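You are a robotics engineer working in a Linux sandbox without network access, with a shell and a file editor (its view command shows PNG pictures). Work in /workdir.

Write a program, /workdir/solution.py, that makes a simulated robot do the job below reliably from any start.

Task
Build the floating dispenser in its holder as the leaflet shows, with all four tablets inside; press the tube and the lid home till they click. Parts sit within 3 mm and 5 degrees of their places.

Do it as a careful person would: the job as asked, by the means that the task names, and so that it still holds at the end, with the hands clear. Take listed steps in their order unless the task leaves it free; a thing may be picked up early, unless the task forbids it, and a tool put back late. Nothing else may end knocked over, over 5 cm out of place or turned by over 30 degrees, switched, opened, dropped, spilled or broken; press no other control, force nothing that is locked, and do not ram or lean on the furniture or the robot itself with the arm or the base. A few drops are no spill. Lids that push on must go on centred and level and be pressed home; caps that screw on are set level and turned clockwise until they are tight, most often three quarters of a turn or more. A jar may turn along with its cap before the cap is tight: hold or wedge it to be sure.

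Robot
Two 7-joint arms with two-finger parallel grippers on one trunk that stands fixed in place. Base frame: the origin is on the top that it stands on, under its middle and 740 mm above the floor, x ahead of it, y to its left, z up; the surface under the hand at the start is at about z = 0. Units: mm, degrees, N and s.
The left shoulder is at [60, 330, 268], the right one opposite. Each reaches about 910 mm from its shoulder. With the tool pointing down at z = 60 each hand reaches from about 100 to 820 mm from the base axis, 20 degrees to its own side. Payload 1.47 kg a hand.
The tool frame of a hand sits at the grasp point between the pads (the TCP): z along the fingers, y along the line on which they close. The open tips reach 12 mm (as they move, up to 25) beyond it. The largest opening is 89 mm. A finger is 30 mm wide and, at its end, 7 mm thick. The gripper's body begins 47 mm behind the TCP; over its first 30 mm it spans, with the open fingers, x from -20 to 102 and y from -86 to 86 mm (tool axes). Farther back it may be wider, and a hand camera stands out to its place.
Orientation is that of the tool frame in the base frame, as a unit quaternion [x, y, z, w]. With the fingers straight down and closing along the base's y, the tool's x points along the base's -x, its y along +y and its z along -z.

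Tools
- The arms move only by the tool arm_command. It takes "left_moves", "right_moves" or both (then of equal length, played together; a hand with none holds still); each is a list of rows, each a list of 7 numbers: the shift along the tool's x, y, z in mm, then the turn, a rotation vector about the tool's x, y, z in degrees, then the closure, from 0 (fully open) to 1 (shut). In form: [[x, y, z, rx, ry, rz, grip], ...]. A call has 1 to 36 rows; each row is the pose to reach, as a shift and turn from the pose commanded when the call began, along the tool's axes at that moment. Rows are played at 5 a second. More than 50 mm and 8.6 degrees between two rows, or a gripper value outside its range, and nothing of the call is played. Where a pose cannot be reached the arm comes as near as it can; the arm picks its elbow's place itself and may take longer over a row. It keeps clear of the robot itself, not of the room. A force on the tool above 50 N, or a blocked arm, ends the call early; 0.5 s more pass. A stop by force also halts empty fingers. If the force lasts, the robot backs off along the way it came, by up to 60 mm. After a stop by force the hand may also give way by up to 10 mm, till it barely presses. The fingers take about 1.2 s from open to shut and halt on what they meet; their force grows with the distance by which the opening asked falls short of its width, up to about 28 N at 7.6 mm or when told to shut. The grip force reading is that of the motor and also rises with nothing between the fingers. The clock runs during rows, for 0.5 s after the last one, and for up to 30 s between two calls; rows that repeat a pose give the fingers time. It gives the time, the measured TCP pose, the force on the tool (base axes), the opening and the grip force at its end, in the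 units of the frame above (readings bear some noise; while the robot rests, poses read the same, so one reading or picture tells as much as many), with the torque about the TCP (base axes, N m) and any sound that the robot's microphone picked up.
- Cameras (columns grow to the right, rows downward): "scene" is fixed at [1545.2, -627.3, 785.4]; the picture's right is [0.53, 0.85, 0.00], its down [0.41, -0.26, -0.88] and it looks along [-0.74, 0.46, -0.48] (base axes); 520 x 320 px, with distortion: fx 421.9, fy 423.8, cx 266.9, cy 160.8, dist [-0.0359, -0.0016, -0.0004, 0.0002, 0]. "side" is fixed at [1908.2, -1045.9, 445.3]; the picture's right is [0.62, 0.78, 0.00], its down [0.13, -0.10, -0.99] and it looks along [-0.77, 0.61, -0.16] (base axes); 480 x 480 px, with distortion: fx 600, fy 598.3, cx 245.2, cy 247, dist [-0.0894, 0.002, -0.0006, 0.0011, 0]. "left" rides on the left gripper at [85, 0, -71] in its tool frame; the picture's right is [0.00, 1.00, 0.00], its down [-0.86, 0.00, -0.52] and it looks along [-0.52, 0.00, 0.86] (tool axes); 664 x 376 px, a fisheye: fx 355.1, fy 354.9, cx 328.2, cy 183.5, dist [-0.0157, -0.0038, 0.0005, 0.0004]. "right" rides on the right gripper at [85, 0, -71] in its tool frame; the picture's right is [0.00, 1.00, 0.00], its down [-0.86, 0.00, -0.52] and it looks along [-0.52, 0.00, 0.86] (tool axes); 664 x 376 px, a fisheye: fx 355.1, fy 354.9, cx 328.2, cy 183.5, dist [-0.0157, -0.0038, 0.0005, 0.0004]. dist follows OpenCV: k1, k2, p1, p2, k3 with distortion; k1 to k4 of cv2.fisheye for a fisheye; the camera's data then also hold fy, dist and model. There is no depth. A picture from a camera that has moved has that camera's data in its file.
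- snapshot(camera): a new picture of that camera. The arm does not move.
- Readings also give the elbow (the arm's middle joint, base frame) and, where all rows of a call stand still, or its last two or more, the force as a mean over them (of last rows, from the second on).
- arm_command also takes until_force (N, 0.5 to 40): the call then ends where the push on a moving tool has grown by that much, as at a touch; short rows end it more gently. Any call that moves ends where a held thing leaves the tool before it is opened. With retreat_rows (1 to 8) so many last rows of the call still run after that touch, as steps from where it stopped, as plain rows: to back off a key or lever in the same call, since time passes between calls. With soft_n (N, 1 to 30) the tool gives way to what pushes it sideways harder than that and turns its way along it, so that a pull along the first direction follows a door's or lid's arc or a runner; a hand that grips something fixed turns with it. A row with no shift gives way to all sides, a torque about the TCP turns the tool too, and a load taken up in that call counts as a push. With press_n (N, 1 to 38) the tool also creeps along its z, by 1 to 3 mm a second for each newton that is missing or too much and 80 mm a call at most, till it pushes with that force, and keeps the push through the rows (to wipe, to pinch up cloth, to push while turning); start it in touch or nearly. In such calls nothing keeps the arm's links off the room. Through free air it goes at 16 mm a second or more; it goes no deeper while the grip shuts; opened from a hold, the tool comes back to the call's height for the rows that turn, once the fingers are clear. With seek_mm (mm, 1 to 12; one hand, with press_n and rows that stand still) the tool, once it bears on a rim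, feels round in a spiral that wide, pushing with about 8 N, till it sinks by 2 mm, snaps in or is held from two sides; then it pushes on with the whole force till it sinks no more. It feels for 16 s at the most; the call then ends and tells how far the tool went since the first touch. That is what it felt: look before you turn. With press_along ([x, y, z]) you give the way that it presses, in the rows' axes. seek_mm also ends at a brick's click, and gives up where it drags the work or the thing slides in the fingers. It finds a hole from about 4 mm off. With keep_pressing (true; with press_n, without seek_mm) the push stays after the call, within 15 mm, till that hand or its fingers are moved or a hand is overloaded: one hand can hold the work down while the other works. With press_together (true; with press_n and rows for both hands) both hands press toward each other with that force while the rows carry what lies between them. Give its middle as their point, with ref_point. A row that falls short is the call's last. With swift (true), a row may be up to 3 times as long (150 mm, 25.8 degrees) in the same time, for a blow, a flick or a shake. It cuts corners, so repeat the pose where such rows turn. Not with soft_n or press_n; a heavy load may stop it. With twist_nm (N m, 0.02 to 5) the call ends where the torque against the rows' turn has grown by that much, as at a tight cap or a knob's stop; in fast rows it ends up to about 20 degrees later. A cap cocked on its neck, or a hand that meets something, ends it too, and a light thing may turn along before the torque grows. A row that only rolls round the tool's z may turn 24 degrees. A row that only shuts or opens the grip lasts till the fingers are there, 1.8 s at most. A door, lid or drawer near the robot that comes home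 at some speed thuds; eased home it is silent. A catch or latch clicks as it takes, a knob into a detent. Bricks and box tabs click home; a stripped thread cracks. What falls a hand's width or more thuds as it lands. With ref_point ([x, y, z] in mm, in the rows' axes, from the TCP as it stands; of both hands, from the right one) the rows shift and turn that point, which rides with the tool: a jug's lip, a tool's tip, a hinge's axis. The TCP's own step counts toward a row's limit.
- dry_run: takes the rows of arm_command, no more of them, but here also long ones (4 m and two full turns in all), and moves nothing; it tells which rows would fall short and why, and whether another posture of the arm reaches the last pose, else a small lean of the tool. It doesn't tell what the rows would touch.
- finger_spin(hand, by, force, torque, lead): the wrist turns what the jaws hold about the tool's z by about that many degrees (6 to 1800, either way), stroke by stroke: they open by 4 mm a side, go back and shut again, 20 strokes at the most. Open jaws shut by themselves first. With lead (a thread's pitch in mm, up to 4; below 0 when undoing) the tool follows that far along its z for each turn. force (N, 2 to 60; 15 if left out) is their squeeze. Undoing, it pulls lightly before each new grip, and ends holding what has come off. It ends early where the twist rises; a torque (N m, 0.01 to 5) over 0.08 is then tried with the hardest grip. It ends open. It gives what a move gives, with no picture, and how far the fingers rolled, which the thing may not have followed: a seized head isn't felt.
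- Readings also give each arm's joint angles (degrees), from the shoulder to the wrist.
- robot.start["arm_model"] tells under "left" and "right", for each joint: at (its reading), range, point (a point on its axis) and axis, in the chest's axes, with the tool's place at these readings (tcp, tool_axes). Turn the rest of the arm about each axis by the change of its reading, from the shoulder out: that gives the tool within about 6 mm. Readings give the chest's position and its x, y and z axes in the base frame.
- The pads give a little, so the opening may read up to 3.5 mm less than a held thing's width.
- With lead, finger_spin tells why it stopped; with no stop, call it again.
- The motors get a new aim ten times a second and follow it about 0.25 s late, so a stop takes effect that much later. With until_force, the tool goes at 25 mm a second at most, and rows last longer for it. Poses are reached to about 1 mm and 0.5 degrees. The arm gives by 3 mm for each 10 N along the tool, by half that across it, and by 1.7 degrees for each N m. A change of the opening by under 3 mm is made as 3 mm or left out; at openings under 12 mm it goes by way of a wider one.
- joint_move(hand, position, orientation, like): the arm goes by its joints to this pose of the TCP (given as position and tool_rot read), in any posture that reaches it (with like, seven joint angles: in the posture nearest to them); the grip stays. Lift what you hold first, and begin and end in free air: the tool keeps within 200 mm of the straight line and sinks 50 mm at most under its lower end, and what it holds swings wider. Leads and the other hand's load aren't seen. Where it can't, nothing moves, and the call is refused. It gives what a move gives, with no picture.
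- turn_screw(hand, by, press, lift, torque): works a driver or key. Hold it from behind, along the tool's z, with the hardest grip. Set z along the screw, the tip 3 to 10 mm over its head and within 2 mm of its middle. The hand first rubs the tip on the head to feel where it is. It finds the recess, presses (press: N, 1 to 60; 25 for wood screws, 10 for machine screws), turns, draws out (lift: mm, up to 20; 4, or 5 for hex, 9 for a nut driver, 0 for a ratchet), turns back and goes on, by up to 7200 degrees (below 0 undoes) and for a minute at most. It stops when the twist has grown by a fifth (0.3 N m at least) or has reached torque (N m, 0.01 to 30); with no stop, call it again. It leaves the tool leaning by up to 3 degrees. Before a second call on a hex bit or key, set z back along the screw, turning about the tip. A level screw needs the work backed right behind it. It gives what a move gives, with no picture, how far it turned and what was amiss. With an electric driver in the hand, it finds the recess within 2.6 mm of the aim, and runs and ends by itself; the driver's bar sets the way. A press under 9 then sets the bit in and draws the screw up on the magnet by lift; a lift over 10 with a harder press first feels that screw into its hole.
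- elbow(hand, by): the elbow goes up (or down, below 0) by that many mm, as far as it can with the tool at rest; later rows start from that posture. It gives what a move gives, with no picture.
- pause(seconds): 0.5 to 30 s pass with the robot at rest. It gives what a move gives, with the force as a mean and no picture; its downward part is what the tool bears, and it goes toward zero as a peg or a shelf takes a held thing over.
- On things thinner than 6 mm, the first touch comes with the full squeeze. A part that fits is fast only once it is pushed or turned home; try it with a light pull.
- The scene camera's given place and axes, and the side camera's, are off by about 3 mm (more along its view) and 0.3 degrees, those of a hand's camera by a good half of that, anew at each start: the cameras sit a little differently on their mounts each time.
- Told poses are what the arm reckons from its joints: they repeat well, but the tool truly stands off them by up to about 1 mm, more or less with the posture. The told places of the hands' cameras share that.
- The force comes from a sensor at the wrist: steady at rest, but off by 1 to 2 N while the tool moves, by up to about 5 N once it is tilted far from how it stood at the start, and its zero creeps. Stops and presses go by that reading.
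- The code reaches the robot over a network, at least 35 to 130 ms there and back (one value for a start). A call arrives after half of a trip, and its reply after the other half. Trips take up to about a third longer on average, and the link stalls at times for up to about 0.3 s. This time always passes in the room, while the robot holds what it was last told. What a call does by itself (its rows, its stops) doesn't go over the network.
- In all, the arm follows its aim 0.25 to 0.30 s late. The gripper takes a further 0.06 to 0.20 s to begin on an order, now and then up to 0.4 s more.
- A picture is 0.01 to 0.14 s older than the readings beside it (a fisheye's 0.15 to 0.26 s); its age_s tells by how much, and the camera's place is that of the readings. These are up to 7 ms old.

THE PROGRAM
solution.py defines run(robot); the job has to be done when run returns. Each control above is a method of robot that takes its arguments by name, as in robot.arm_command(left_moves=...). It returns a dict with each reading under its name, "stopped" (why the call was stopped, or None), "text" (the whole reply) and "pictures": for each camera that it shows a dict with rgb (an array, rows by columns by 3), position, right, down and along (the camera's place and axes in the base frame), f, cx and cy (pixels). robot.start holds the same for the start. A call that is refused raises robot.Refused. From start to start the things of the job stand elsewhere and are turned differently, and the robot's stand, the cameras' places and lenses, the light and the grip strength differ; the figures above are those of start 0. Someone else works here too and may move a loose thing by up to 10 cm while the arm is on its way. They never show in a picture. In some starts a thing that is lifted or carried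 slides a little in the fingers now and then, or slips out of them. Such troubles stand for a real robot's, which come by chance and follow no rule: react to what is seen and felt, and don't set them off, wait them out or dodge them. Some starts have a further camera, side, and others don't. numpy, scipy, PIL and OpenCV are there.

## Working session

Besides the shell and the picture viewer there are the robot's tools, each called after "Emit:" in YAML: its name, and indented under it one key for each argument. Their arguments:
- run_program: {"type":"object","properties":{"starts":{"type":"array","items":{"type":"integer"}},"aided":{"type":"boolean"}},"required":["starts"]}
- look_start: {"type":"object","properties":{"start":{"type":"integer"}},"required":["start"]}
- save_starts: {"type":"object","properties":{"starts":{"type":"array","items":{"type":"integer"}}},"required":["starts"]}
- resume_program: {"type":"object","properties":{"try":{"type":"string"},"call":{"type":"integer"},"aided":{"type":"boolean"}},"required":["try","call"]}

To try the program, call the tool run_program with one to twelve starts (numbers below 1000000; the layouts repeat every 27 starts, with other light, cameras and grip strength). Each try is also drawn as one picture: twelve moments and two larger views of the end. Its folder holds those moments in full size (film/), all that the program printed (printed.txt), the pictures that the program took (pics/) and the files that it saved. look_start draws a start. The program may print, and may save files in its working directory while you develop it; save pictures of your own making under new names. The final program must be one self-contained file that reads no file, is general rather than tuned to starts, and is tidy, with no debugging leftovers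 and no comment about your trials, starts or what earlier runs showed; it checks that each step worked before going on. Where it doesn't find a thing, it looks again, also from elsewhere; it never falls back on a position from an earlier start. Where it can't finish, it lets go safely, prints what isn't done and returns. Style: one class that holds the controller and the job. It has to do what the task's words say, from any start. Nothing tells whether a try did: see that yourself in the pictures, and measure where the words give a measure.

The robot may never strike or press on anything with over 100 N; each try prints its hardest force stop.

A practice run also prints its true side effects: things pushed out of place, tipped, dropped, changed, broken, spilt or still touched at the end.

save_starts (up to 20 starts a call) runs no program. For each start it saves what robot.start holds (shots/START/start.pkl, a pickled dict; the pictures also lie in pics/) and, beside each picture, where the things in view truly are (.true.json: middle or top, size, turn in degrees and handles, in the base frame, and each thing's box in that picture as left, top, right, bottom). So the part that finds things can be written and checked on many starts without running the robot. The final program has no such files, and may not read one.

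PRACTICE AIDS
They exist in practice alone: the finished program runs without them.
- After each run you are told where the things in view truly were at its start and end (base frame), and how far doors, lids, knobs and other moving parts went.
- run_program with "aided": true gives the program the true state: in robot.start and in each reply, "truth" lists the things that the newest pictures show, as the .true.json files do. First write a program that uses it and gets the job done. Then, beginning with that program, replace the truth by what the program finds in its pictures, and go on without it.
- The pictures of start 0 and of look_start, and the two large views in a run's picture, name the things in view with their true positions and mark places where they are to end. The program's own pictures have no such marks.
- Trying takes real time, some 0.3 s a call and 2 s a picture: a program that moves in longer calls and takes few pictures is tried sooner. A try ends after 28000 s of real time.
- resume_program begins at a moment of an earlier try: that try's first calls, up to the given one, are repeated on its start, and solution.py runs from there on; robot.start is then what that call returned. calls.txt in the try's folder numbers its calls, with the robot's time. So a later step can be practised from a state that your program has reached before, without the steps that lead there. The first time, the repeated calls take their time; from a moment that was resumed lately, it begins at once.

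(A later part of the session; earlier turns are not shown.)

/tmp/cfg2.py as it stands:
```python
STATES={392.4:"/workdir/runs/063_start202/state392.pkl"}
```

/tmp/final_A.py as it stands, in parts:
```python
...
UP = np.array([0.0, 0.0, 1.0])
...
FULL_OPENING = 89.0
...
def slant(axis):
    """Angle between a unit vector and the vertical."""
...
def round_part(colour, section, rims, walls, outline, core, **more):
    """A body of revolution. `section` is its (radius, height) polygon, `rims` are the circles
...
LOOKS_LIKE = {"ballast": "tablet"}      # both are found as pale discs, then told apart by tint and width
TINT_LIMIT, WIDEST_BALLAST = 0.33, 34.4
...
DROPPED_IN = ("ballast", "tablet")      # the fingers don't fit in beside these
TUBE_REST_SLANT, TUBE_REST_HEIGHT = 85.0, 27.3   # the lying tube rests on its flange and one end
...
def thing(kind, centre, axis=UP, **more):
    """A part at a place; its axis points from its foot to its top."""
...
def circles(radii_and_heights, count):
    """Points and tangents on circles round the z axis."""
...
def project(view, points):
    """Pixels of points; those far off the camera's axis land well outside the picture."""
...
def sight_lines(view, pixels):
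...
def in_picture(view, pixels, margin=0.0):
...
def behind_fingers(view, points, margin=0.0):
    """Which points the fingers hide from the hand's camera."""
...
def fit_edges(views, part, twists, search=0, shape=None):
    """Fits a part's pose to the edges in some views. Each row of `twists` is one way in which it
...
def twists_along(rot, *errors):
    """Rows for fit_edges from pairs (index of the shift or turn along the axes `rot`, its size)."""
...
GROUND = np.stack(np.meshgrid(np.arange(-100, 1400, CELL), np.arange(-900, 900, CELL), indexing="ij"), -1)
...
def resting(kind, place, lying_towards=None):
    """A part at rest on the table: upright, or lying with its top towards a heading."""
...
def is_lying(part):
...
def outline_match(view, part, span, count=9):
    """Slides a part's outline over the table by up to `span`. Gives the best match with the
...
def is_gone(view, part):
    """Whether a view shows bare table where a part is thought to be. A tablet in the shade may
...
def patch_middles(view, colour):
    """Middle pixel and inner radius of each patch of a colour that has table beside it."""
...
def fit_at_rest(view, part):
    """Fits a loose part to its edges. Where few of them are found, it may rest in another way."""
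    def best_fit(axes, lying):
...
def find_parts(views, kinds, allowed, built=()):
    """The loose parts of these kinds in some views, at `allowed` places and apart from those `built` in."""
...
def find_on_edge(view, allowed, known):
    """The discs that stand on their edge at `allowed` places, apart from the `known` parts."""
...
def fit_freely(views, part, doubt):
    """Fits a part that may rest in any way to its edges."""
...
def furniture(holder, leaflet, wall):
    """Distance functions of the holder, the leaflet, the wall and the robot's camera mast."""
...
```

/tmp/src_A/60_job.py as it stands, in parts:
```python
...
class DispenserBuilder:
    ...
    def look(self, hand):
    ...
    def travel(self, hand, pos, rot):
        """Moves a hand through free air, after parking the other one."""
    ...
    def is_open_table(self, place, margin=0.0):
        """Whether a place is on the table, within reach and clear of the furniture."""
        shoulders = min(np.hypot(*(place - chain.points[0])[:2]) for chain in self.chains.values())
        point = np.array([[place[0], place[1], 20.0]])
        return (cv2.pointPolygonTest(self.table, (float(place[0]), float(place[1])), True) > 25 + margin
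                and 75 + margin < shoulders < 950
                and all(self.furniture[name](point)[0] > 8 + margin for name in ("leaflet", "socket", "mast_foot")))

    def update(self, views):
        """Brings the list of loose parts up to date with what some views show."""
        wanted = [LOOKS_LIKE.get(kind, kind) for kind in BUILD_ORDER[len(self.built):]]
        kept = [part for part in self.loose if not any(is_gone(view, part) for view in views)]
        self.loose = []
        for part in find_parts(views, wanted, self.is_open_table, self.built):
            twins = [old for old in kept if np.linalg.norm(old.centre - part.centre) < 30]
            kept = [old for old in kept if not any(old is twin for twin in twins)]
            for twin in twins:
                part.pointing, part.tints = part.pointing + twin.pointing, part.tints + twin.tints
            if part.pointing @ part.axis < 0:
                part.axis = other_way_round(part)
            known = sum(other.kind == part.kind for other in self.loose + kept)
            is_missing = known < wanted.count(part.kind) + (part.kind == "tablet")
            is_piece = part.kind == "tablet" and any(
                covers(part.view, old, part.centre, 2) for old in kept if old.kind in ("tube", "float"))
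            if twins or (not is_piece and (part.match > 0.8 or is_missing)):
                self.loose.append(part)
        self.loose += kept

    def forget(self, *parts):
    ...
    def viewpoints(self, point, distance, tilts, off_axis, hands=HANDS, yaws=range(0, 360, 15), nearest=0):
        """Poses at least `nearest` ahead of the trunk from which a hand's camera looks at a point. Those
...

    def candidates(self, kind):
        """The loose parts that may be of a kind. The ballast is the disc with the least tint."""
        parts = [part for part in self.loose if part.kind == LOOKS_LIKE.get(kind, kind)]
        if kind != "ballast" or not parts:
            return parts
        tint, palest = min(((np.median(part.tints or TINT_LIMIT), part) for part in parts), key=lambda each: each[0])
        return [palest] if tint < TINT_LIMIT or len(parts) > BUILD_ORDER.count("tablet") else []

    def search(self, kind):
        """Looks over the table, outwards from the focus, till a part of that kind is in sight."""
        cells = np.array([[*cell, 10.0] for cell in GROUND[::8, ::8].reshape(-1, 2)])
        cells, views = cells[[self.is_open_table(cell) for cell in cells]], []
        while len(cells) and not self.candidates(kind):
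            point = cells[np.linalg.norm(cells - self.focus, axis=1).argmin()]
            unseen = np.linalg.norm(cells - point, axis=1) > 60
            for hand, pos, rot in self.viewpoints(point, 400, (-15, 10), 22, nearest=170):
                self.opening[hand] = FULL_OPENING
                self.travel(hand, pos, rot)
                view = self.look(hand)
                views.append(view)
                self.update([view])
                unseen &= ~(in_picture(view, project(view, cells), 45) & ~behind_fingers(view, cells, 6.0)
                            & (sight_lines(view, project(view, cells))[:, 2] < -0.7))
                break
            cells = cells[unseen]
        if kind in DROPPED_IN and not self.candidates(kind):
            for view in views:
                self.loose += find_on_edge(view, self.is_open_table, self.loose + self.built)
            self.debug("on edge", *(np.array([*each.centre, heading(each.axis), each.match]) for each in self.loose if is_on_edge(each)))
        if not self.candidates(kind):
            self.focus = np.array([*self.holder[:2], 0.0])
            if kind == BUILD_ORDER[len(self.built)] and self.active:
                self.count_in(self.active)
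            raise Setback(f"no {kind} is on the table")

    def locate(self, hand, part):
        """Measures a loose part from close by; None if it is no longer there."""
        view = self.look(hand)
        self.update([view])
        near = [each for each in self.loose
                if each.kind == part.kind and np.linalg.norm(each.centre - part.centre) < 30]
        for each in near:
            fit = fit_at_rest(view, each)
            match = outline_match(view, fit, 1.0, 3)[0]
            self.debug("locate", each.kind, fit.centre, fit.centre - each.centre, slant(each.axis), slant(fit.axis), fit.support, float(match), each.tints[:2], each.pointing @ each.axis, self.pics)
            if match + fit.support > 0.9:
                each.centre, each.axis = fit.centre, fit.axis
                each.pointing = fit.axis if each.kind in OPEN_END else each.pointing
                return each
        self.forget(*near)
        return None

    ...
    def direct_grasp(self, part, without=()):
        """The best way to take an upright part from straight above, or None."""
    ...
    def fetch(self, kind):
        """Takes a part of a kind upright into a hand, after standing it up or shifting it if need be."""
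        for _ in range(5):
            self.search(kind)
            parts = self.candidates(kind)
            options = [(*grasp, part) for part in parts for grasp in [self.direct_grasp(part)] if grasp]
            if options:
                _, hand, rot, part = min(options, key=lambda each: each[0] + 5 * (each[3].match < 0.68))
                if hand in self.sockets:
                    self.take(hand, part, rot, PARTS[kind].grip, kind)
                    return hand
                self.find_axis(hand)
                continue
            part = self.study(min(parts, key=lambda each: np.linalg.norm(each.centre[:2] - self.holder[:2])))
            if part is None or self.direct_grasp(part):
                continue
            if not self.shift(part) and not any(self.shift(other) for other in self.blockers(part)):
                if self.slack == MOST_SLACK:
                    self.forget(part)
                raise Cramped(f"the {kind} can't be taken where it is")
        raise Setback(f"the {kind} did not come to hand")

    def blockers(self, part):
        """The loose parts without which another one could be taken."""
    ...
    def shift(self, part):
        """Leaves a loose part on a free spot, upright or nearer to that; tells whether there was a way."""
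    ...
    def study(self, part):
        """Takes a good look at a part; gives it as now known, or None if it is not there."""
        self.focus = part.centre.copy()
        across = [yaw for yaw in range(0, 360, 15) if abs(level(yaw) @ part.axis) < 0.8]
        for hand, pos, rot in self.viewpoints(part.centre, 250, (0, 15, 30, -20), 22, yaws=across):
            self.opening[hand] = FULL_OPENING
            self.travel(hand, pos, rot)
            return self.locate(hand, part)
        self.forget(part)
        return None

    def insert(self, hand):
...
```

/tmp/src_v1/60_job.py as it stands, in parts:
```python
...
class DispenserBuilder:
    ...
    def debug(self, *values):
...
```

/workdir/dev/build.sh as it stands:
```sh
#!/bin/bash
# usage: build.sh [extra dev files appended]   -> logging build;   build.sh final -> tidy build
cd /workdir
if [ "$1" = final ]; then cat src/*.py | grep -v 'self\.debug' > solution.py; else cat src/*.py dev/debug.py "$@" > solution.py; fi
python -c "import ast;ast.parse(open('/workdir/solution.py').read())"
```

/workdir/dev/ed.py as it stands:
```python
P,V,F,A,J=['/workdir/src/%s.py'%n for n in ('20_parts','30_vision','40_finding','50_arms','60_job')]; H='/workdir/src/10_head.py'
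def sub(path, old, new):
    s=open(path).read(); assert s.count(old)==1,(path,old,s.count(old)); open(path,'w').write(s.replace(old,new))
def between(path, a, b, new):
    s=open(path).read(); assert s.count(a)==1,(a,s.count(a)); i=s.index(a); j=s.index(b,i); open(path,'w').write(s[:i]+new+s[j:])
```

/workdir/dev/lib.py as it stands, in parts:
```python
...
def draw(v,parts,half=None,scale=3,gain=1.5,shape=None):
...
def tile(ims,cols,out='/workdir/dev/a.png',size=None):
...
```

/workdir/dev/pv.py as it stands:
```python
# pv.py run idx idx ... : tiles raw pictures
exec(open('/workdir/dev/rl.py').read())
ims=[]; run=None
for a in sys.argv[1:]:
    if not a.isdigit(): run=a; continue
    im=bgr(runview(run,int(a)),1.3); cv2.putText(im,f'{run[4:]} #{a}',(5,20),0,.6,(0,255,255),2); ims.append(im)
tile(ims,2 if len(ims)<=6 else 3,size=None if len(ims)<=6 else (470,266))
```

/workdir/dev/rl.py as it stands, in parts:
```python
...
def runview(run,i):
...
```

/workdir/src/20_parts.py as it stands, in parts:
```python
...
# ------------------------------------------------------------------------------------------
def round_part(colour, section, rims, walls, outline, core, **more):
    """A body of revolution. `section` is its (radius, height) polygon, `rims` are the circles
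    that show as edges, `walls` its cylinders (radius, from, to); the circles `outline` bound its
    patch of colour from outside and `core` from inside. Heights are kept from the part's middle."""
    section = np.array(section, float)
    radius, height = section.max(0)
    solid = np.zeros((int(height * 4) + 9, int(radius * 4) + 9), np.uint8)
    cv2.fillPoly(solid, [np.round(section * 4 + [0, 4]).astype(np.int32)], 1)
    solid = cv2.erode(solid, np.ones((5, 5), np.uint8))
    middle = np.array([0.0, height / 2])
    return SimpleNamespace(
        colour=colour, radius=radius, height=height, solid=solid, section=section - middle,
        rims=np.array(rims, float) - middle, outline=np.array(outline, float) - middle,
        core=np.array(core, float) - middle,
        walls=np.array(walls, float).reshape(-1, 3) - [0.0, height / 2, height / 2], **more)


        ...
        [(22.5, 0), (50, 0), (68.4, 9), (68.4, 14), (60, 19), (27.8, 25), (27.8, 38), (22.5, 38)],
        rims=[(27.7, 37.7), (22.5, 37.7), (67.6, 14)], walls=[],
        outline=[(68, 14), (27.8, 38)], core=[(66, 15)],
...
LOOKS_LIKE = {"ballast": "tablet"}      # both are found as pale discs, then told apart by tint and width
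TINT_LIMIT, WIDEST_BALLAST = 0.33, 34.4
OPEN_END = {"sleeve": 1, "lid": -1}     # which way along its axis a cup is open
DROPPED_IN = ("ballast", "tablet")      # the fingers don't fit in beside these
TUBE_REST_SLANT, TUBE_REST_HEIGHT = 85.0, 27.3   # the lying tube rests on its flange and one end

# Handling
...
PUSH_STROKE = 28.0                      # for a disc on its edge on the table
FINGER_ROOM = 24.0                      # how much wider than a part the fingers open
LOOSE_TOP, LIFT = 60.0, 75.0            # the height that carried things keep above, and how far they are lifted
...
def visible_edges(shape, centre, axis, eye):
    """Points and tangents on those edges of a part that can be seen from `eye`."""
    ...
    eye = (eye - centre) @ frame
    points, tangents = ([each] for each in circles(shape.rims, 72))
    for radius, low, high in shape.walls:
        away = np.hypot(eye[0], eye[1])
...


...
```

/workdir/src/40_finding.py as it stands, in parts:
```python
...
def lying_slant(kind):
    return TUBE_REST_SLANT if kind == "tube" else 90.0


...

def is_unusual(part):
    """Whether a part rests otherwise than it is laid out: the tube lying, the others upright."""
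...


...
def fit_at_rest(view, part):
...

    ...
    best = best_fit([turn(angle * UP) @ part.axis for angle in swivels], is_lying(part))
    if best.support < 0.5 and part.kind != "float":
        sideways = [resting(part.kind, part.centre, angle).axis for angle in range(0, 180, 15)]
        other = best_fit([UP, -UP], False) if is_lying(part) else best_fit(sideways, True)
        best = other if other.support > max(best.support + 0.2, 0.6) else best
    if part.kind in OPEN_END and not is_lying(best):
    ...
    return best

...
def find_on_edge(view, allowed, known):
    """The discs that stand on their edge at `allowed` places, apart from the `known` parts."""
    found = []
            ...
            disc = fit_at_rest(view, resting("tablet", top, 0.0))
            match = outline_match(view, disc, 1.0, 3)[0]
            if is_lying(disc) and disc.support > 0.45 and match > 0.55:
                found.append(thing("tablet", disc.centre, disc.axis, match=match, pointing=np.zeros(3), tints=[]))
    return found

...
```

```bash
cd /workdir && cat > /tmp/p1.py <<'EOF'
exec(open('/workdir/dev/ed.py').read())
sub(P,'''TINT_LIMIT, WIDEST_BALLAST = 0.33, 34.4
''','''TINT_LIMIT, WIDEST_BALLAST = 0.33, 34.4
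SURE_MATCH = 0.8                        # a find whose outline matches less than this may be no part at all
''')
sub(F,'''            match = outline_match(view, disc, 1.0, 3)[0]
            if is_lying(disc) and disc.support > 0.45 and match > 0.55:
                found.append(thing("tablet", disc.centre, disc.axis, match=match, pointing=np.zeros(3), tints=[]))
''','''            if is_lying(disc) and disc.support > 0.45 and outline_match(view, disc, 1.0, 3)[0] > 0.55:
                found.append(thing("tablet", disc.centre, disc.axis, match=0.0, pointing=np.zeros(3), tints=[]))
''')
sub(F,'''"""The discs that stand on their edge at `allowed` places, apart from the `known` parts."""''',
 '''"""What may be discs on their edge at `allowed` places, apart from the `known` parts."""''')
sub(J,'''        point = np.array([[place[0], place[1], 20.0]])
        return (cv2.pointPolygonTest(self.table, (float(place[0]), float(place[1])), True) > 25 + margin
                and 75 + margin < shoulders < 950
''','''        point = np.array([[place[0], place[1], 20.0]])
        return (cv2.pointPolygonTest(self.table, (float(place[0]), float(place[1])), True) > 25 + margin
                and 75 + margin < shoulders < 950 and self.furniture["plate"](point * [1, 1, 0])[0] > 0
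''')
sub(J,'''                part.pointing, part.tints = part.pointing + twin.pointing, part.tints + twin.tints
''','''                part.pointing, part.tints = part.pointing + twin.pointing, part.tints + twin.tints
                part.match = max(part.match, twin.match * (twin.kind == part.kind))
''')
sub(J,"(part.match > 0.8 or is_missing)","(part.match > SURE_MATCH or is_missing)")
between(J,'''    def candidates(self, kind):''','''        if kind != "ballast" or not parts:''','''    def candidates(self, kind, least_match=0.0):
        """The loose parts that may be of a kind. The ballast is the disc with the least tint."""
        parts = [part for part in self.loose if part.kind == LOOKS_LIKE.get(kind, kind) and part.match >= least_match]
''')
between(J,'''    def search(self, kind):''','''        if not self.candidates(kind):
            self.focus = np.array([*self.holder[:2], 0.0])''','''    def search(self, kind):
        """Looks over the table, outwards from the focus, till a part of that kind is in sight."""
        if self.candidates(kind):
            return
        cells = np.array([[*cell, 10.0] for cell in GROUND[::8, ::8].reshape(-1, 2) if self.is_open_table(cell)])
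        cells = cells[np.linalg.norm(cells - self.focus, axis=1).argsort()]
        while len(cells) and not self.candidates(kind, SURE_MATCH):
            unseen = np.linalg.norm(cells - cells[0], axis=1) > 60
            for hand, pos, rot in islice(self.viewpoints(cells[0], 400, (-15, 10), 22, nearest=170), 1):
                self.opening[hand] = FULL_OPENING
                self.travel(hand, pos, rot)
                view = self.look(hand)
                unseen &= ~(in_picture(view, project(view, cells), 45) & ~behind_fingers(view, cells, 6.0)
                            & (sight_lines(view, project(view, cells))[:, 2] < -0.7))
                self.follow_up(view, kind)
            cells = cells[unseen]
''')
sub(J,'''    def locate(self, hand, part):''','''    def follow_up(self, view, kind):
        """Takes in what a view shows, and studies doubtful finds till a part of that kind is sure."""
        self.update([view])
        if kind in DROPPED_IN and not self.candidates(kind, SURE_MATCH):
            self.loose += find_on_edge(view, self.is_open_table, self.loose + self.built)
        for part in [each for each in self.loose if each.kind == LOOKS_LIKE.get(kind, kind)]:
            if part.match < SURE_MATCH and not self.candidates(kind, SURE_MATCH):
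                self.debug("doubtful", part.kind, part.centre, is_lying(part), float(part.match), self.pics)
                self.study(part)

    def locate(self, hand, part):''')
sub(J,"                each.centre, each.axis = fit.centre, fit.axis\n                each.pointing","                each.centre, each.axis, each.match = fit.centre, fit.axis, 1.0\n                each.pointing")
sub(J,'''        """Takes a good look at a part; gives it as now known, or None if it is not there."""''','''        """Takes a good look at a part; gives it as now known, or None if it is not seen."""''')
sub(J,'''            return self.locate(hand, part)
        self.forget(part)
        return None
''','''            return self.locate(hand, part)
        return None
''')
sub(J,'''            part = self.study(min(parts, key=lambda each: np.linalg.norm(each.centre[:2] - self.holder[:2])))
            if part is None or self.direct_grasp(part):
                continue
            if not self.shift(part) and not any(self.shift(other) for other in self.blockers(part)):
''','''            nearest = min(parts, key=lambda each: np.linalg.norm(each.centre[:2] - self.holder[:2]))
            part = self.study(nearest)
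            if part is None:
                self.forget(nearest)
            elif not (self.direct_grasp(part) or self.shift(part) or any(map(self.shift, self.blockers(part)))):
''')
EOF
python /tmp/p1.py && bash dev/build.sh && grep -n "def fetch" -A24 src/60_job.py; grep -n "study\|search\|match" dev/mock.py
```

```text
700:    def fetch(self, kind):
701-        """Takes a part of a kind upright into a hand, after standing it up or shifting it if need be."""
702-        for _ in range(5):
703-            self.search(kind)
704-            parts = self.candidates(kind)
705-            options = [(*grasp, part) for part in parts for grasp in [self.direct_grasp(part)] if grasp]
706-            if options:
707-                _, hand, rot, part = min(options, key=lambda each: each[0] + 5 * (each[3].match < 0.68))
708-                if hand in self.sockets:
709-                    self.take(hand, part, rot, PARTS[kind].grip, kind)
710-                    return hand
711-                self.find_axis(hand)
712-                continue
713-            nearest = min(parts, key=lambda each: np.linalg.norm(each.centre[:2] - self.holder[:2]))
714-            part = self.study(nearest)
715-            if part is None:
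716-                self.forget(nearest)
717-            elif not (self.direct_grasp(part) or self.shift(part) or any(map(self.shift, self.blockers(part)))):
718-                if self.slack == MOST_SLACK:
719-                    self.forget(part)
720-                raise Cramped(f"the {kind} can't be taken where it is")
721-        raise Setback(f"the {kind} did not come to hand")
722-
723-    def blockers(self, part):
724-        """The loose parts without which another one could be taken."""
36:                p=resting(LOOKS_LIKE.get(t.kind,t.kind),t.centre,t.yaw+180 if t.kind=='tube' else None); p.tints=[float(t.kind=='tablet')]; p.match=1; s.loose.append(p)
44:    def search(s,k): assert s.candidates(k),k
```

Emit:
run_program:
  starts: [215]

```text
start 215: the program ran to its end; ended at 658 s after 351 calls; force stops 0; side effects: none; picture: runs/068_start215/film.png
truly, at the start (base frame, mm): flow sleeve middle [265.0, -71.0, 29.0], turned -95.0 degrees; ballast weight middle [233.0, 142.0, 7.0], turned -70.0 degrees; biofilm tablet middle [68.0, 128.0, 8.0], turned -41.0 degrees; biofilm tablet middle [324.0, 160.0, 8.0], turned 47.0 degrees; biofilm tablet middle [433.0, 149.0, 8.0], turned -26.0 degrees; biofilm tablet middle [193.0, -213.0, 8.0], turned 104.0 degrees; float middle [531.0, 291.0, 19.0], turned 131.0 degrees; tablet tube middle [146.0, -50.0, 27.0], turned -46.0 degrees; dispenser lid middle [420.0, 34.0, 9.0], turned -138.0 degrees; leaflet middle [601.0, -83.0, 133.0], turned -85.0 degrees
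truly, at the end (base frame, mm): flow sleeve middle [280.0, 51.0, 41.0], turned -84.0 degrees; ballast weight middle [224.0, 139.0, 7.0], turned -68.0 degrees; biofilm tablet middle [68.0, 128.0, 8.0], turned -41.0 degrees; biofilm tablet middle [324.0, 160.0, 8.0], turned 47.0 degrees; biofilm tablet middle [433.0, 149.0, 8.0], turned -26.0 degrees; biofilm tablet middle [193.0, -213.0, 8.0], turned 104.0 degrees; float middle [531.0, 291.0, 19.0], turned 131.0 degrees; tablet tube middle [146.0, -50.0, 27.0], turned -46.0 degrees; dispenser lid middle [420.0, 34.0, 9.0], turned -138.0 degrees
  99.1 s  setback: the ballast slipped out of the fingers
 118.6 s  setback: operands could not be broadcast together with shapes (2,) (3,) 
ODD ERROR
 164.9 s  setback: operands could not be broadcast together with shapes (2,) (3,) 
ODD ERROR
 204.3 s  setback: operands could not be broadcast together with shapes (2,) (3,) 
ODD ERROR
 229.1 s  setback: operands could not be broadcast together with shapes (2,) (3,) 
ODD ERROR
 269.1 s  setback: operands could not be broadcast together with shapes (2,) (3,) 
ODD ERROR
 300.9 s  setback: operands could not be broadcast together with shapes (2,) (3,) 
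ODD ERROR
 315.9 s  setback: operands could not be broadcast together with shapes (2,) (3,) 
ODD ERROR
 356.7 s  setback: operands could not be broadcast together with shapes (2,) (3,) 
ODD ERROR
 384.1 s  setback: operands could not be broadcast together with shapes (2,) (3,) 
ODD ERROR
 409.5 s  setback: operands could not be broadcast together with shapes (2,) (3,) 
ODD ERROR
 452.7 s  setback: operands could not be broadcast together with shapes (2,) (3,) 
ODD ERROR
 471.7 s  setback: operands could not be broadcast together with shapes (2,) (3,) 
ODD ERROR
 507.1 s  setback: operands could not be broadcast together with shapes (2,) (3,) 
ODD ERROR
 539.9 s  setback: operands could not be broadcast together with shapes (2,) (3,) 
ODD ERROR
 564.5 s  setback: operands could not be broadcast together with shapes (2,) (3,) 
ODD ERROR
 586.2 s  setback: operands could not be broadcast together with shapes (2,) (3,) 
ODD ERROR
 624.4 s  setback: operands could not be broadcast together with shapes (2,) (3,) 
ODD ERROR
 649.6 s  setback: operands could not be broadcast together with shapes (2,) (3,) 
ODD ERROR
Stopped: operands could not be broadcast together with shapes (2,) (3,) .
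Not done: the ballast is not in; the tube is not in; the tablet is not in; the tablet is not in; the tablet is not in; the tablet is not in; the float is not in; the lid is not in.
```

```bash
cd /workdir && cat > /tmp/p1.py <<'EOF'
exec(open('/workdir/dev/ed.py').read())
sub(J,'''        cells = np.array([[*cell, 10.0] for cell in GROUND[::8, ::8].reshape(-1, 2) if self.is_open_table(cell)])
        cells = cells[np.linalg.norm(cells - self.focus, axis=1).argsort()]
''','''        cells = filter(self.is_open_table, (np.array([*cell, 10.0]) for cell in GROUND[::8, ::8].reshape(-1, 2)))
        cells = np.array(sorted(cells, key=lambda cell: np.linalg.norm(cell - self.focus)))
''')
EOF
python /tmp/p1.py; echo 'STATES={99.1:"/workdir/runs/068_start215/state99.pkl"}' > /tmp/cfg2.py; bash dev/build.sh /tmp/cfg2.py dev/resume.py; grep -n " 99.1 s" runs/068_start215/calls.txt; cat runs/068_start215/log.txt | sed -n 8,22p | cut -c1-200
```

```text
59:59 99.1 s arm_command
  81.6  . down sleeve [0.42 0.43 0.32] [-0.4 -0.1  0.9] True
  88.6  . inspect right sleeve [280.54  50.47  40.69] 0.98 sleeve 1 13 True
  88.6 s  the sleeve is in
  90.5  . locate tablet [232.9  142.41   6.5 ] [ 0.   -1.89 -1.5 ] 0.0 0.0 0.9 0.96 [0.17 0.27] 0.0 14
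  97.8  . grip ballast 33.6 27.7 [-0.2   0.09  0.88] tilt 0.0
  99.1  . slip stopped in row 5 (right hand): the held thing left the tool; the commanded pose is now the measured one [233.3 142.5 105.1] 0.0
  99.1 s  setback: the ballast slipped out of the fingers
 118.6  . fallen ballast 4 18
 118.6 s  setback: operands could not be broadcast together with shapes (2,) (3,) 
Traceback (most recent call last):
  File "solution.py", line 2138, in run
    self.advance()
    ~~~~~~~~~~~~^^
  File "solution.py", line 2129, in advance
    self.build_in(self.fetch(kind))
```

Emit:
resume_program:
  try: "067_start215"
  call: 58

```text
start 215: the program ran to its end; ended at 555 s after 289 calls; force stops 0; side effects: none; picture: runs/069_start215/film.png
truly, at the start (base frame, mm): flow sleeve middle [265.0, -71.0, 29.0], turned -95.0 degrees; ballast weight middle [233.0, 142.0, 7.0], turned -70.0 degrees; biofilm tablet middle [68.0, 128.0, 8.0], turned -41.0 degrees; biofilm tablet middle [324.0, 160.0, 8.0], turned 47.0 degrees; biofilm tablet middle [433.0, 149.0, 8.0], turned -26.0 degrees; biofilm tablet middle [193.0, -213.0, 8.0], turned 104.0 degrees; float middle [531.0, 291.0, 19.0], turned 131.0 degrees; tablet tube middle [146.0, -50.0, 27.0], turned -46.0 degrees; dispenser lid middle [420.0, 34.0, 9.0], turned -138.0 degrees; leaflet middle [601.0, -83.0, 133.0], turned -85.0 degrees
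truly, at the end (base frame, mm): flow sleeve middle [280.0, 49.0, 41.0], turned -87.0 degrees; biofilm tablet middle [280.0, 50.0, 58.0], turned 28.0 degrees; biofilm tablet middle [279.0, 51.0, 42.0], turned -63.0 degrees; biofilm tablet middle [281.0, 49.0, 90.0], turned 124.0 degrees; float middle [281.0, 49.0, 123.0], turned 94.0 degrees; tablet tube middle [280.0, 49.0, 93.0], turned -40.0 degrees; dispenser lid middle [280.0, 49.0, 151.0], turned -148.0 degrees
 234.6 s  setback: the tube slipped out of the fingers
Done: the dispenser is built.
```

```bash
cd /workdir && head -24 runs/069_start215/log.txt | cut -c1-170
```

```text
 123.9  . fallen ballast 4 3
 127.8  . doubtful tablet [245.13 144.65  17.  ] True 0.0 4
 135.2  . locate tablet [251.45 141.37  17.  ] [ 6.33 -3.29  0.  ] 90.0 90.0 0.48 0.34 [] 0.0 5
 135.2  . doubtful tablet [125.02 672.97  17.  ] True 0.0 5
 152.9  . doubtful tablet [245.43 143.82  17.  ] True 0.0 7
 156.8  . locate tablet [246.39 146.59  17.  ] [0.96 2.77 0.  ] 90.0 90.0 0.62 0.75 [] 0.0 8
 160.5  . locate tablet [246.62 140.28  17.  ] [ 0.23 -6.31  0.  ] 90.0 90.0 0.49 0.57 [] 0.0 9
 169.7  . tipped left (np.float64(-172.65240803162942), np.float64(24.999999999999996)) [ 0.43 -0.58  0.49] [272.41 143.6    8.  ] False
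 173.8  . locate tablet [263.14 147.53   6.5 ] [-1.21  1.02 -1.5 ] 0.0 0.0 0.82 0.95 [0.2] 0.0 10
 187.9  . locate tablet [263.49 147.84   6.5 ] [ 0.67 -2.24 -1.5 ] 0.0 0.0 0.81 0.95 [0.28 0.2 ] 0.0 11
 195.2  . grip ballast 33.6 28.3 [-0.19  0.16 -0.42] tilt 0.0
 196.8  . held ballast [-1.04 -0.12 22.51] [-0.83 -0.12  0.51] -0.14 0.88 33.6 12
 198.3  . held ballast [-0.74 -0.15 22.43] [ 0.3  -0.02 -0.08] 0.34 0.84 33.6 13
 205.2  . down ballast [0.41 0.25 0.38] [-0.5 -0.4  0.6] True
 210.3  . inspect right sleeve [279.95  48.99  40.68] 0.99 ballast 2 14 True
 210.3 s  the ballast is in
 214.9  . locate tube [145.91 -49.84  27.3 ] [0.08 0.16 0.  ] 85.0 85.0 0.8 0.93 [] 0.65 15
 220.6  . locate tube [145.91 -49.91  27.3 ] [-0.28  0.19  0.  ] 85.0 85.0 0.74 0.94 [] 0.86 16
 228.2  . grip tube 44.3 26.8 [-0.11  0.3   0.33] tilt -50.0
 229.8  . held tube [24.    0.15 34.21] [-0.16  0.15  1.32] -134.26 0.75 44.3 17
 232.1  . held tube [23.95  0.4  34.28] [-0.05  0.24  0.08] -134.23 0.75 44.3 18
 234.6  . slip stopped in row 5 (right hand): the held thing left the tool; the commanded pose is now the measured one [ 363.8 -164.    74.5] 27.3
 234.6 s  setback: the tube slipped out of the fingers
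 242.5  . locate tube [ 333.26 -192.1    27.3 ] [ 2.17 -0.6   0.  ] 85.0 85.0 0.86 0.95 [] 0.26 20
```

```bash
cd /workdir && rm -rf /tmp/src_B && cp -r src /tmp/src_B && python dev/pv.py 065_start4 138 144 066_start15 109 125 066_start18 124 193; for r in 065_start4 066_start15 066_start18; do ls runs/$r/*.pkl | xargs -n1 basename | tr '\n' ' '; echo; grep -n "dropped float\|setback" runs/$r/log.txt | tail -14 | head -6 | cut -c1-120; done
```

```text
state1036.pkl state1051.pkl state1195.pkl state1209.pkl state1376.pkl state1391.pkl state1497.pkl state209.pkl state232.pkl state282.pkl state420.pkl state509.pkl state613.pkl state626.pkl state76.pkl state819.pkl state859.pkl state872.pkl state924.pkl state948.pkl 
91: 626.1 s  setback: the tablet is not seen in its place
130: 818.9 s  setback: the lid slipped out of the fingers
135: 854.7  . dropped float [279.   51.  233.6]
137: 859.2 s  setback: the float slipped out of the fingers
141: 871.5 s  setback: the float is not seen in its place
145: 923.8 s  setback: the float is not where or as it was seen
state1059.pkl state1070.pkl state1236.pkl state169.pkl state183.pkl state320.pkl state329.pkl state406.pkl state410.pkl state476.pkl state620.pkl state633.pkl state724.pkl state765.pkl state806.pkl state862.pkl state886.pkl state913.pkl 
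78: 409.7 s  setback: the tablet is not where or as it was seen
93: 476.0 s  setback: the tablet slipped out of the fingers
120: 615.1  . dropped float [329.  -49.3 235.5]
122: 619.5 s  setback: the float slipped out of the fingers
126: 633.4 s  setback: the float is not seen in its place
130: 724.2 s  setback: the float is not where or as it was seen
state1006.pkl state1026.pkl state1118.pkl state1216.pkl state1318.pkl state1350.pkl state1368.pkl state1398.pkl state190.pkl state268.pkl state355.pkl state393.pkl state400.pkl state496.pkl state523.pkl state609.pkl state80.pkl state840.pkl state854.pkl state912.pkl state97.pkl 
87: 523.4 s  setback: the tube slipped out of the fingers
110: 608.7 s  setback: the tablet slipped out of the fingers
154: 835.7  . dropped float [278.5 -98.9 234.4]
156: 840.2 s  setback: the float slipped out of the fingers
160: 853.6 s  setback: the float is not seen in its place
164: 912.2 s  setback: the float is not where or as it was seen
```

View /workdir/dev/a.png

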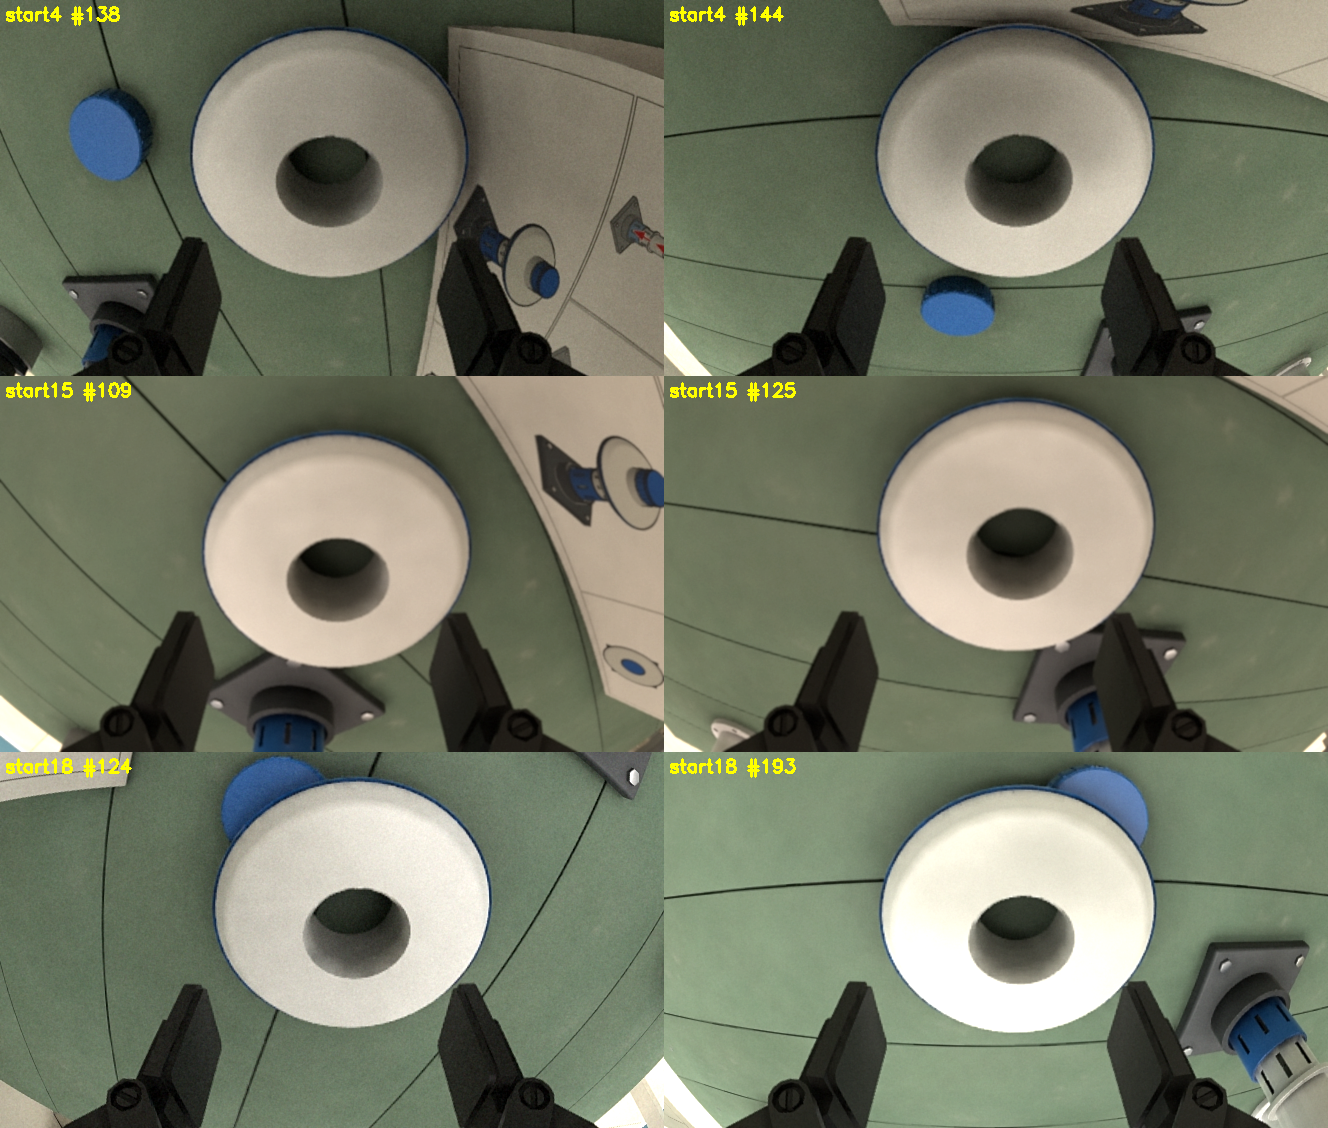

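```bash
cd /workdir && cat > /tmp/p1.py <<'EOF'
exec(open('/workdir/dev/ed.py').read())
sub(P,'''def round_part(colour, section, rims, walls, outline, core, **more):
    """A body of revolution. `section` is its (radius, height) polygon, `rims` are the circles
    that show as edges, `walls` its cylinders (radius, from, to); the circles `outline` bound its
    patch of colour from outside and `core` from inside. Heights are kept from the part's middle."""
''','''def round_part(colour, section, rims, walls, outline, core, underside=(), **more):
    """A body of revolution. `section` is its (radius, height) polygon, `rims` are the circles that show
    as edges, `underside` those that do only from below, `walls` its cylinders (radius, from, to); the circles
    `outline` bound its patch of colour from outside and `core` from inside. Heights are kept from its middle."""
''')
sub(P,'''        core=np.array(core, float) - middle,
''','''        core=np.array(core, float) - middle, underside=np.reshape(underside, (-1, 2)) - middle,
''')
sub(P,'''rims=[(27.7, 37.7), (22.5, 37.7), (67.6, 14)], walls=[],''','''rims=[(27.7, 37.7), (22.5, 37.7), (67.6, 14)], underside=[(22.5, 0), (67.6, 9)], walls=[],''')
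sub(P,'''circles(shape.rims, 72))
''','''circles([*shape.rims, *shape.underside[eye[2] < 0]], 72))
''') if False else None
sub(P,'''    points, tangents = ([each] for each in circles(shape.rims, 72))
''','''    rims = shape.rims if eye[2] > 0 else np.vstack([shape.rims, shape.underside])
    points, tangents = ([each] for each in circles(rims, 72))
''')
sub(P,'''TUBE_REST_SLANT, TUBE_REST_HEIGHT = 85.0, 27.3   # the lying tube rests on its flange and one end
''','''# The lying tube rests on its flange and one end; the float, left so on its rim, settles upright.
LYING_SLANTS, TUBE_REST_HEIGHT = {"tube": 85.0, "float": 74.0}, 27.3
''')
sub(P,'''FINGER_ROOM = 24.0 ''','''# An overturned float is taken by its bore and its rim: the tool's tilt, and the float's middle in the tool frame.
BRIM_TILT, BRIM_HOLD = 20.0, np.array([2.5, 41.0, 24.5])
TOPPLING_STROKE = 150.0                 # how far the hand draws back from under the float
FINGER_ROOM = 24.0 ''')
sub(F,'''    return TUBE_REST_SLANT if kind == "tube" else 90.0
''','''    return LYING_SLANTS.get(kind, 90.0)
''')
sub(F,'''def is_unusual(part):''','''def is_overturned(part):
    return part.kind == "float" and part.axis[2] < 0


def is_unusual(part):''')
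sub(F,'''    if best.support < 0.5 and part.kind != "float":
        sideways = [resting(part.kind, part.centre, angle).axis for angle in range(0, 180, 15)]
        other = best_fit([UP, -UP], False) if is_lying(part) else best_fit(sideways, True)
''','''    if best.support < 0.5:
        sideways = [resting(part.kind, part.centre, angle).axis for angle in range(0, 180, 15)]
        other = best_fit([UP, -UP], False) if is_lying(part) or part.kind == "float" else best_fit(sideways, True)
''')
EOF
python /tmp/p1.py && cat > /tmp/e4.py <<'EOF'
exec(open('/workdir/dev/rl.py').read())
ims=[]
for run,idx in (('065_start4',(138,144,236)),('066_start15',(109,117,125,133,139,146)),('066_start18',(124,157,193,198,203))):
    for i in idx:
        v=runview(run,i); F=[p for p in find_parts([v],['float','lid'],lambda p:True) if p.kind=='float']
        for p in F:
            f=fit_at_rest(v,p); g=fit_at_rest(v,f); fr=fit_freely([v],f,0.5)
            print(run,i,p.centre,round(float(p.match),2),'->',f.centre,slant(f.axis),round(f.support,2),round(float(outline_match(v,f,1.0,3)[0]),2),'again',g.centre,round(g.support,2),'free',fr.centre,round(slant(fr.axis),1),round(fr.support,2))
            if i in (138,109,124,193): ims.append(draw(v,[f],150,2,1.2))
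        if not F: print(run,i,'none')
tile(ims,2)
EOF
python /tmp/e4.py
```

```text
065_start4 138 none
065_start4 144 none
065_start4 236 none
066_start15 109 none
066_start15 117 none
066_start15 125 none
066_start15 133 none
066_start15 139 none
066_start15 146 none
066_start18 124 none
066_start18 157 none
066_start18 193 none
066_start18 198 none
066_start18 203 noneTraceback (most recent call last):
  File "/tmp/e4.py", line 11, in <module>
    tile(ims,2)
    ~~~~^^^^^^^
  File "<string>", line 17, in tile
IndexError: list index out of range
```

```bash
cd /workdir && cat > /tmp/e4.py <<'EOF'
exec(open('/workdir/dev/rl.py').read())
ims=[]
for run,c,idx in (('065_start4',(487,182),(138,144,236)),('066_start15',(447,39),(109,117,125,133,139,146)),('066_start18',(359,87),(124,157,193,198,203))):
    for i in idx:
        v=runview(run,i); p=resting('float',np.array(c)+[5,-4])
        f=fit_at_rest(v,p); g=fit_at_rest(v,f); fr=fit_freely([v],f,0.5)
        print(run,i,'->',f.centre,slant(f.axis),round(f.support,2),round(float(outline_match(v,f,1.0,3)[0]),2),'again',g.centre,round(g.support,2),'free',fr.centre,round(slant(fr.axis),1),round(fr.support,2),is_gone(v,f))
        if i in (138,109,124,193): ims.append(draw(v,[f],150,2,1.2))
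tile(ims,2)
for run,c,idx in (('065_start4',(487,182),range(130,165)),('066_start15',(447,39),range(96,125)),('066_start18',(359,87),range(115,150))):
    out=[]
    for i in idx:
        v=runview(run,i); P=np.array([*c,25.])
        if not in_picture(v,project(v,P),40) or behind_fingers(v,P[None],10)[0]: continue
        F=[p for p in find_parts([v],['float','lid'],lambda p:True) if p.kind=='float']
        out.append(f"{i}:{np.linalg.norm(P-v.pos):.0f}/{v.pos[2]:.0f} "+(' '.join(f'{np.linalg.norm(p.centre[:2]-c):.0f}mm,{p.match:.2f}' for p in F) or '-'))
    print(run,' | '.join(out))
EOF
python /tmp/e4.py
```

```text
065_start4 138 -> [484.61 181.02  19.  ] 0.0 0.19 0.0 again [484.63 181.28  19.  ] 0.24 free [486.11 181.3   14.49] 1.3 0.3 False
065_start4 144 -> [489.05 180.03  19.  ] 0.0 0.25 0.0 again [488.21 181.29  19.  ] 0.16 free [487.12 181.79  15.44] 2.0 0.32 False
065_start4 236 -> [488. 181.  19.] 0.0 0.16 0.0 again [488.   181.03  19.  ] 0.17 free [487.23 182.6   15.98] 1.7 0.3 False
066_start15 109 -> [444.51  39.82  19.  ] 0.0 0.23 0.31 again [444.48  39.79  19.  ] 0.22 free [447.24  37.47  14.99] 0.9 0.25 False
066_start15 117 -> [445.25  35.72  19.  ] 0.0 0.19 0.29 again [445.54  35.54  19.  ] 0.19 free [445.51  37.42  16.2 ] 0.8 0.21 False
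066_start15 125 -> [447.35  38.28  19.  ] 0.0 0.15 0.33 again [447.41  38.45  19.  ] 0.15 free [446.99  37.77  15.89] 0.6 0.26 False
066_start15 133 -> [445.92  41.25  19.  ] 0.0 0.22 0.35 again [445.91  41.25  19.  ] 0.21 free [445.69  39.75  14.56] 2.1 0.28 False
066_start15 139 -> [448.15  37.41  19.  ] 0.0 0.14 0.0 again [448.07  37.71  19.  ] 0.16 free [447.7   38.44  15.47] 2.9 0.26 False
066_start15 146 -> [444.9  39.7  19. ] 0.0 0.18 0.0 again [444.97  40.35  19.  ] 0.16 free [447.86  40.62  15.08] 1.4 0.24 False
066_start18 124 -> [357.44  86.55  19.  ] 0.0 0.28 0.0 again [357.33  86.8   19.  ] 0.25 free [358.9   86.87  14.91] 2.1 0.3 False
066_start18 157 -> [358.1   86.82  19.  ] 0.0 0.19 0.36 again [357.88  86.92  19.  ] 0.24 free [360.59  86.85  14.87] 1.2 0.3 False
066_start18 193 -> [359.51  84.31  19.  ] 0.0 0.21 0.0 again [358.84  89.57  19.  ] 0.2 free [359.17  87.41  14.58] 1.9 0.31 False
066_start18 198 -> [358.06  89.    19.  ] 0.0 0.18 0.35 again [357.96  89.08  19.  ] 0.19 free [358.9   86.36  14.8 ] 0.4 0.34 False
066_start18 203 -> [357.65  85.79  19.  ] 0.0 0.2 0.0 again [357.49  85.96  19.  ] 0.23 free [358.43  86.28  15.27] 2.7 0.27 False
065_start4 132:486/312 - | 138:172/175 - | 139:385/406 - | 140:416/407 - | 142:479/406 - | 144:171/174 - | 145:385/406 - | 146:418/406 - | 148:439/405 - | 149:480/405 - | 160:826/351 - | 164:359/286 -
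066_start15 96:353/311 - | 97:399/311 - | 99:411/312 - | 100:403/406 - | 101:392/406 - | 103:431/407 - | 105:487/404 - | 106:446/406 - | 109:179/176 - | 110:387/406 - | 111:436/405 - | 114:495/404 - | 116:302/289 - | 117:177/175 - | 118:387/406 526mm,0.66 | 119:423/406 529mm,0.65 | 120:428/405 -
066_start18 116:415/310 - | 120:440/341 - | 121:441/406 - | 124:171/174 - | 125:382/405 - | 126:405/406 - | 127:420/405 - | 128:454/407 - | 141:342/282 376mm,0.75 | 144:435/312 - | 145:419/311 - | 146:440/340 - | 148:413/403 -
```

```bash
cd /workdir && cat > /tmp/e4.py <<'EOF'
exec(open('/workdir/dev/rl.py').read())
ims=[]
tw=twists_along(np.eye(3),(0,4.),(1,4.))
for run,c,idx in (('065_start4',(487,182),(138,144,139,140,142)),('066_start15',(447,39),(109,117,96,97,100,103)),('066_start18',(359,87),(124,193,121,125,126,141))):
    for i in idx:
        v=runview(run,i); p=thing('float',[*c,19],-UP)
        f=fit_edges([v],p,tw,2); fr=fit_freely([v],f,0.5)
        u=project(v,f.centre); pm=[(np.round(px-u).tolist(),round(float(r*np.linalg.norm(f.centre-v.pos)/v.focal[0]))) for px,r in patch_middles(v,'pale') if np.linalg.norm(px-u)<68*v.focal[0]/np.linalg.norm(f.centre-v.pos)]
        print(run,i,'->',f.centre,round(f.support,2),round(float(outline_match(v,f,1.0,3)[0]),2),'free',fr.centre,round(slant(fr.axis),1),round(fr.support,2),pm)
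        if i in (138,109,124,139,100,121): ims.append(cv2.resize(draw(v,[f],150 if i in (138,109,124) else 75,2 if i in (138,109,124) else 4,1.2),(440,440)))
tile(ims,3)
EOF
python /tmp/e4.py
```

```text
065_start4 138 -> [486.63 181.1   19.  ] 0.48 0.51 free [485.69 181.84  20.  ] 177.7 0.57 [([0.0, -11.0], 61)]
065_start4 144 -> [486.24 182.26  19.  ] 0.49 0.0 free [486.79 181.94  18.11] 178.1 0.54 [([-3.0, -3.0], 57)]
065_start4 139 -> [486.91 182.48  19.  ] 0.66 0.84 free [486.38 182.37  15.57] 177.7 0.77 [([-1.0, 1.0], 65)]
065_start4 140 -> [487.53 182.66  19.  ] 0.66 0.73 free [487.07 181.87  16.67] 179.3 0.71 [([-2.0, -0.0], 62)]
065_start4 142 -> [488.23 183.7   19.  ] 0.64 0.62 free [488.33 183.77  19.28] 179.7 0.64 [([0.0, 2.0], 53)]
066_start15 109 -> [446.48  39.05  19.  ] 0.49 0.46 free [446.31  38.92  18.4 ] 179.7 0.47 [([-2.0, -11.0], 60)]
066_start15 117 -> [446.24  39.13  19.  ] 0.36 0.52 free [446.32  39.65  17.12] 179.5 0.49 [([0.0, -12.0], 60)]
066_start15 96 -> [447.33  38.68  19.  ] 0.61 0.6 free [447.27  40.23  16.36] 178.8 0.73 [([-1.0, -0.0], 58)]
066_start15 97 -> [446.15  37.89  19.  ] 0.6 0.51 free [447.55  38.15  18.69] 178.5 0.8 [([-1.0, 3.0], 51)]
066_start15 100 -> [446.49  38.78  19.  ] 0.77 0.79 free [446.97  38.61  16.95] 179.0 0.73 [([3.0, 6.0], 61)]
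066_start15 103 -> [445.05  39.72  19.  ] 0.81 0.75 free [445.33  39.07  17.45] 179.4 0.75 [([2.0, -3.0], 60)]
066_start18 124 -> [360.08  86.65  19.  ] 0.53 0.48 free [359.5   87.32  17.47] 179.0 0.7 [([-0.0, -11.0], 60)]
066_start18 193 -> [360.04  86.76  19.  ] 0.47 0.0 free [359.38  87.29  17.85] 178.6 0.66 [([-4.0, -10.0], 60)]
066_start18 121 -> [359.35  86.5   19.  ] 0.77 0.74 free [359.77  87.31  17.25] 178.8 0.75 [([1.0, 0.0], 59)]
066_start18 125 -> [360.6   86.71  19.  ] 0.74 0.83 free [360.25  86.88  16.09] 178.9 0.73 [([0.0, -0.0], 67)]
066_start18 126 -> [360.45  86.21  19.  ] 0.76 0.81 free [360.65  86.92  16.6 ] 178.9 0.74 [([1.0, -0.0], 64)]
066_start18 141 -> [359.36  87.2   19.  ] 0.44 0.57 free [359.64  88.1   18.59] 178.9 0.5 [([-6.0, -5.0], 52)]
```

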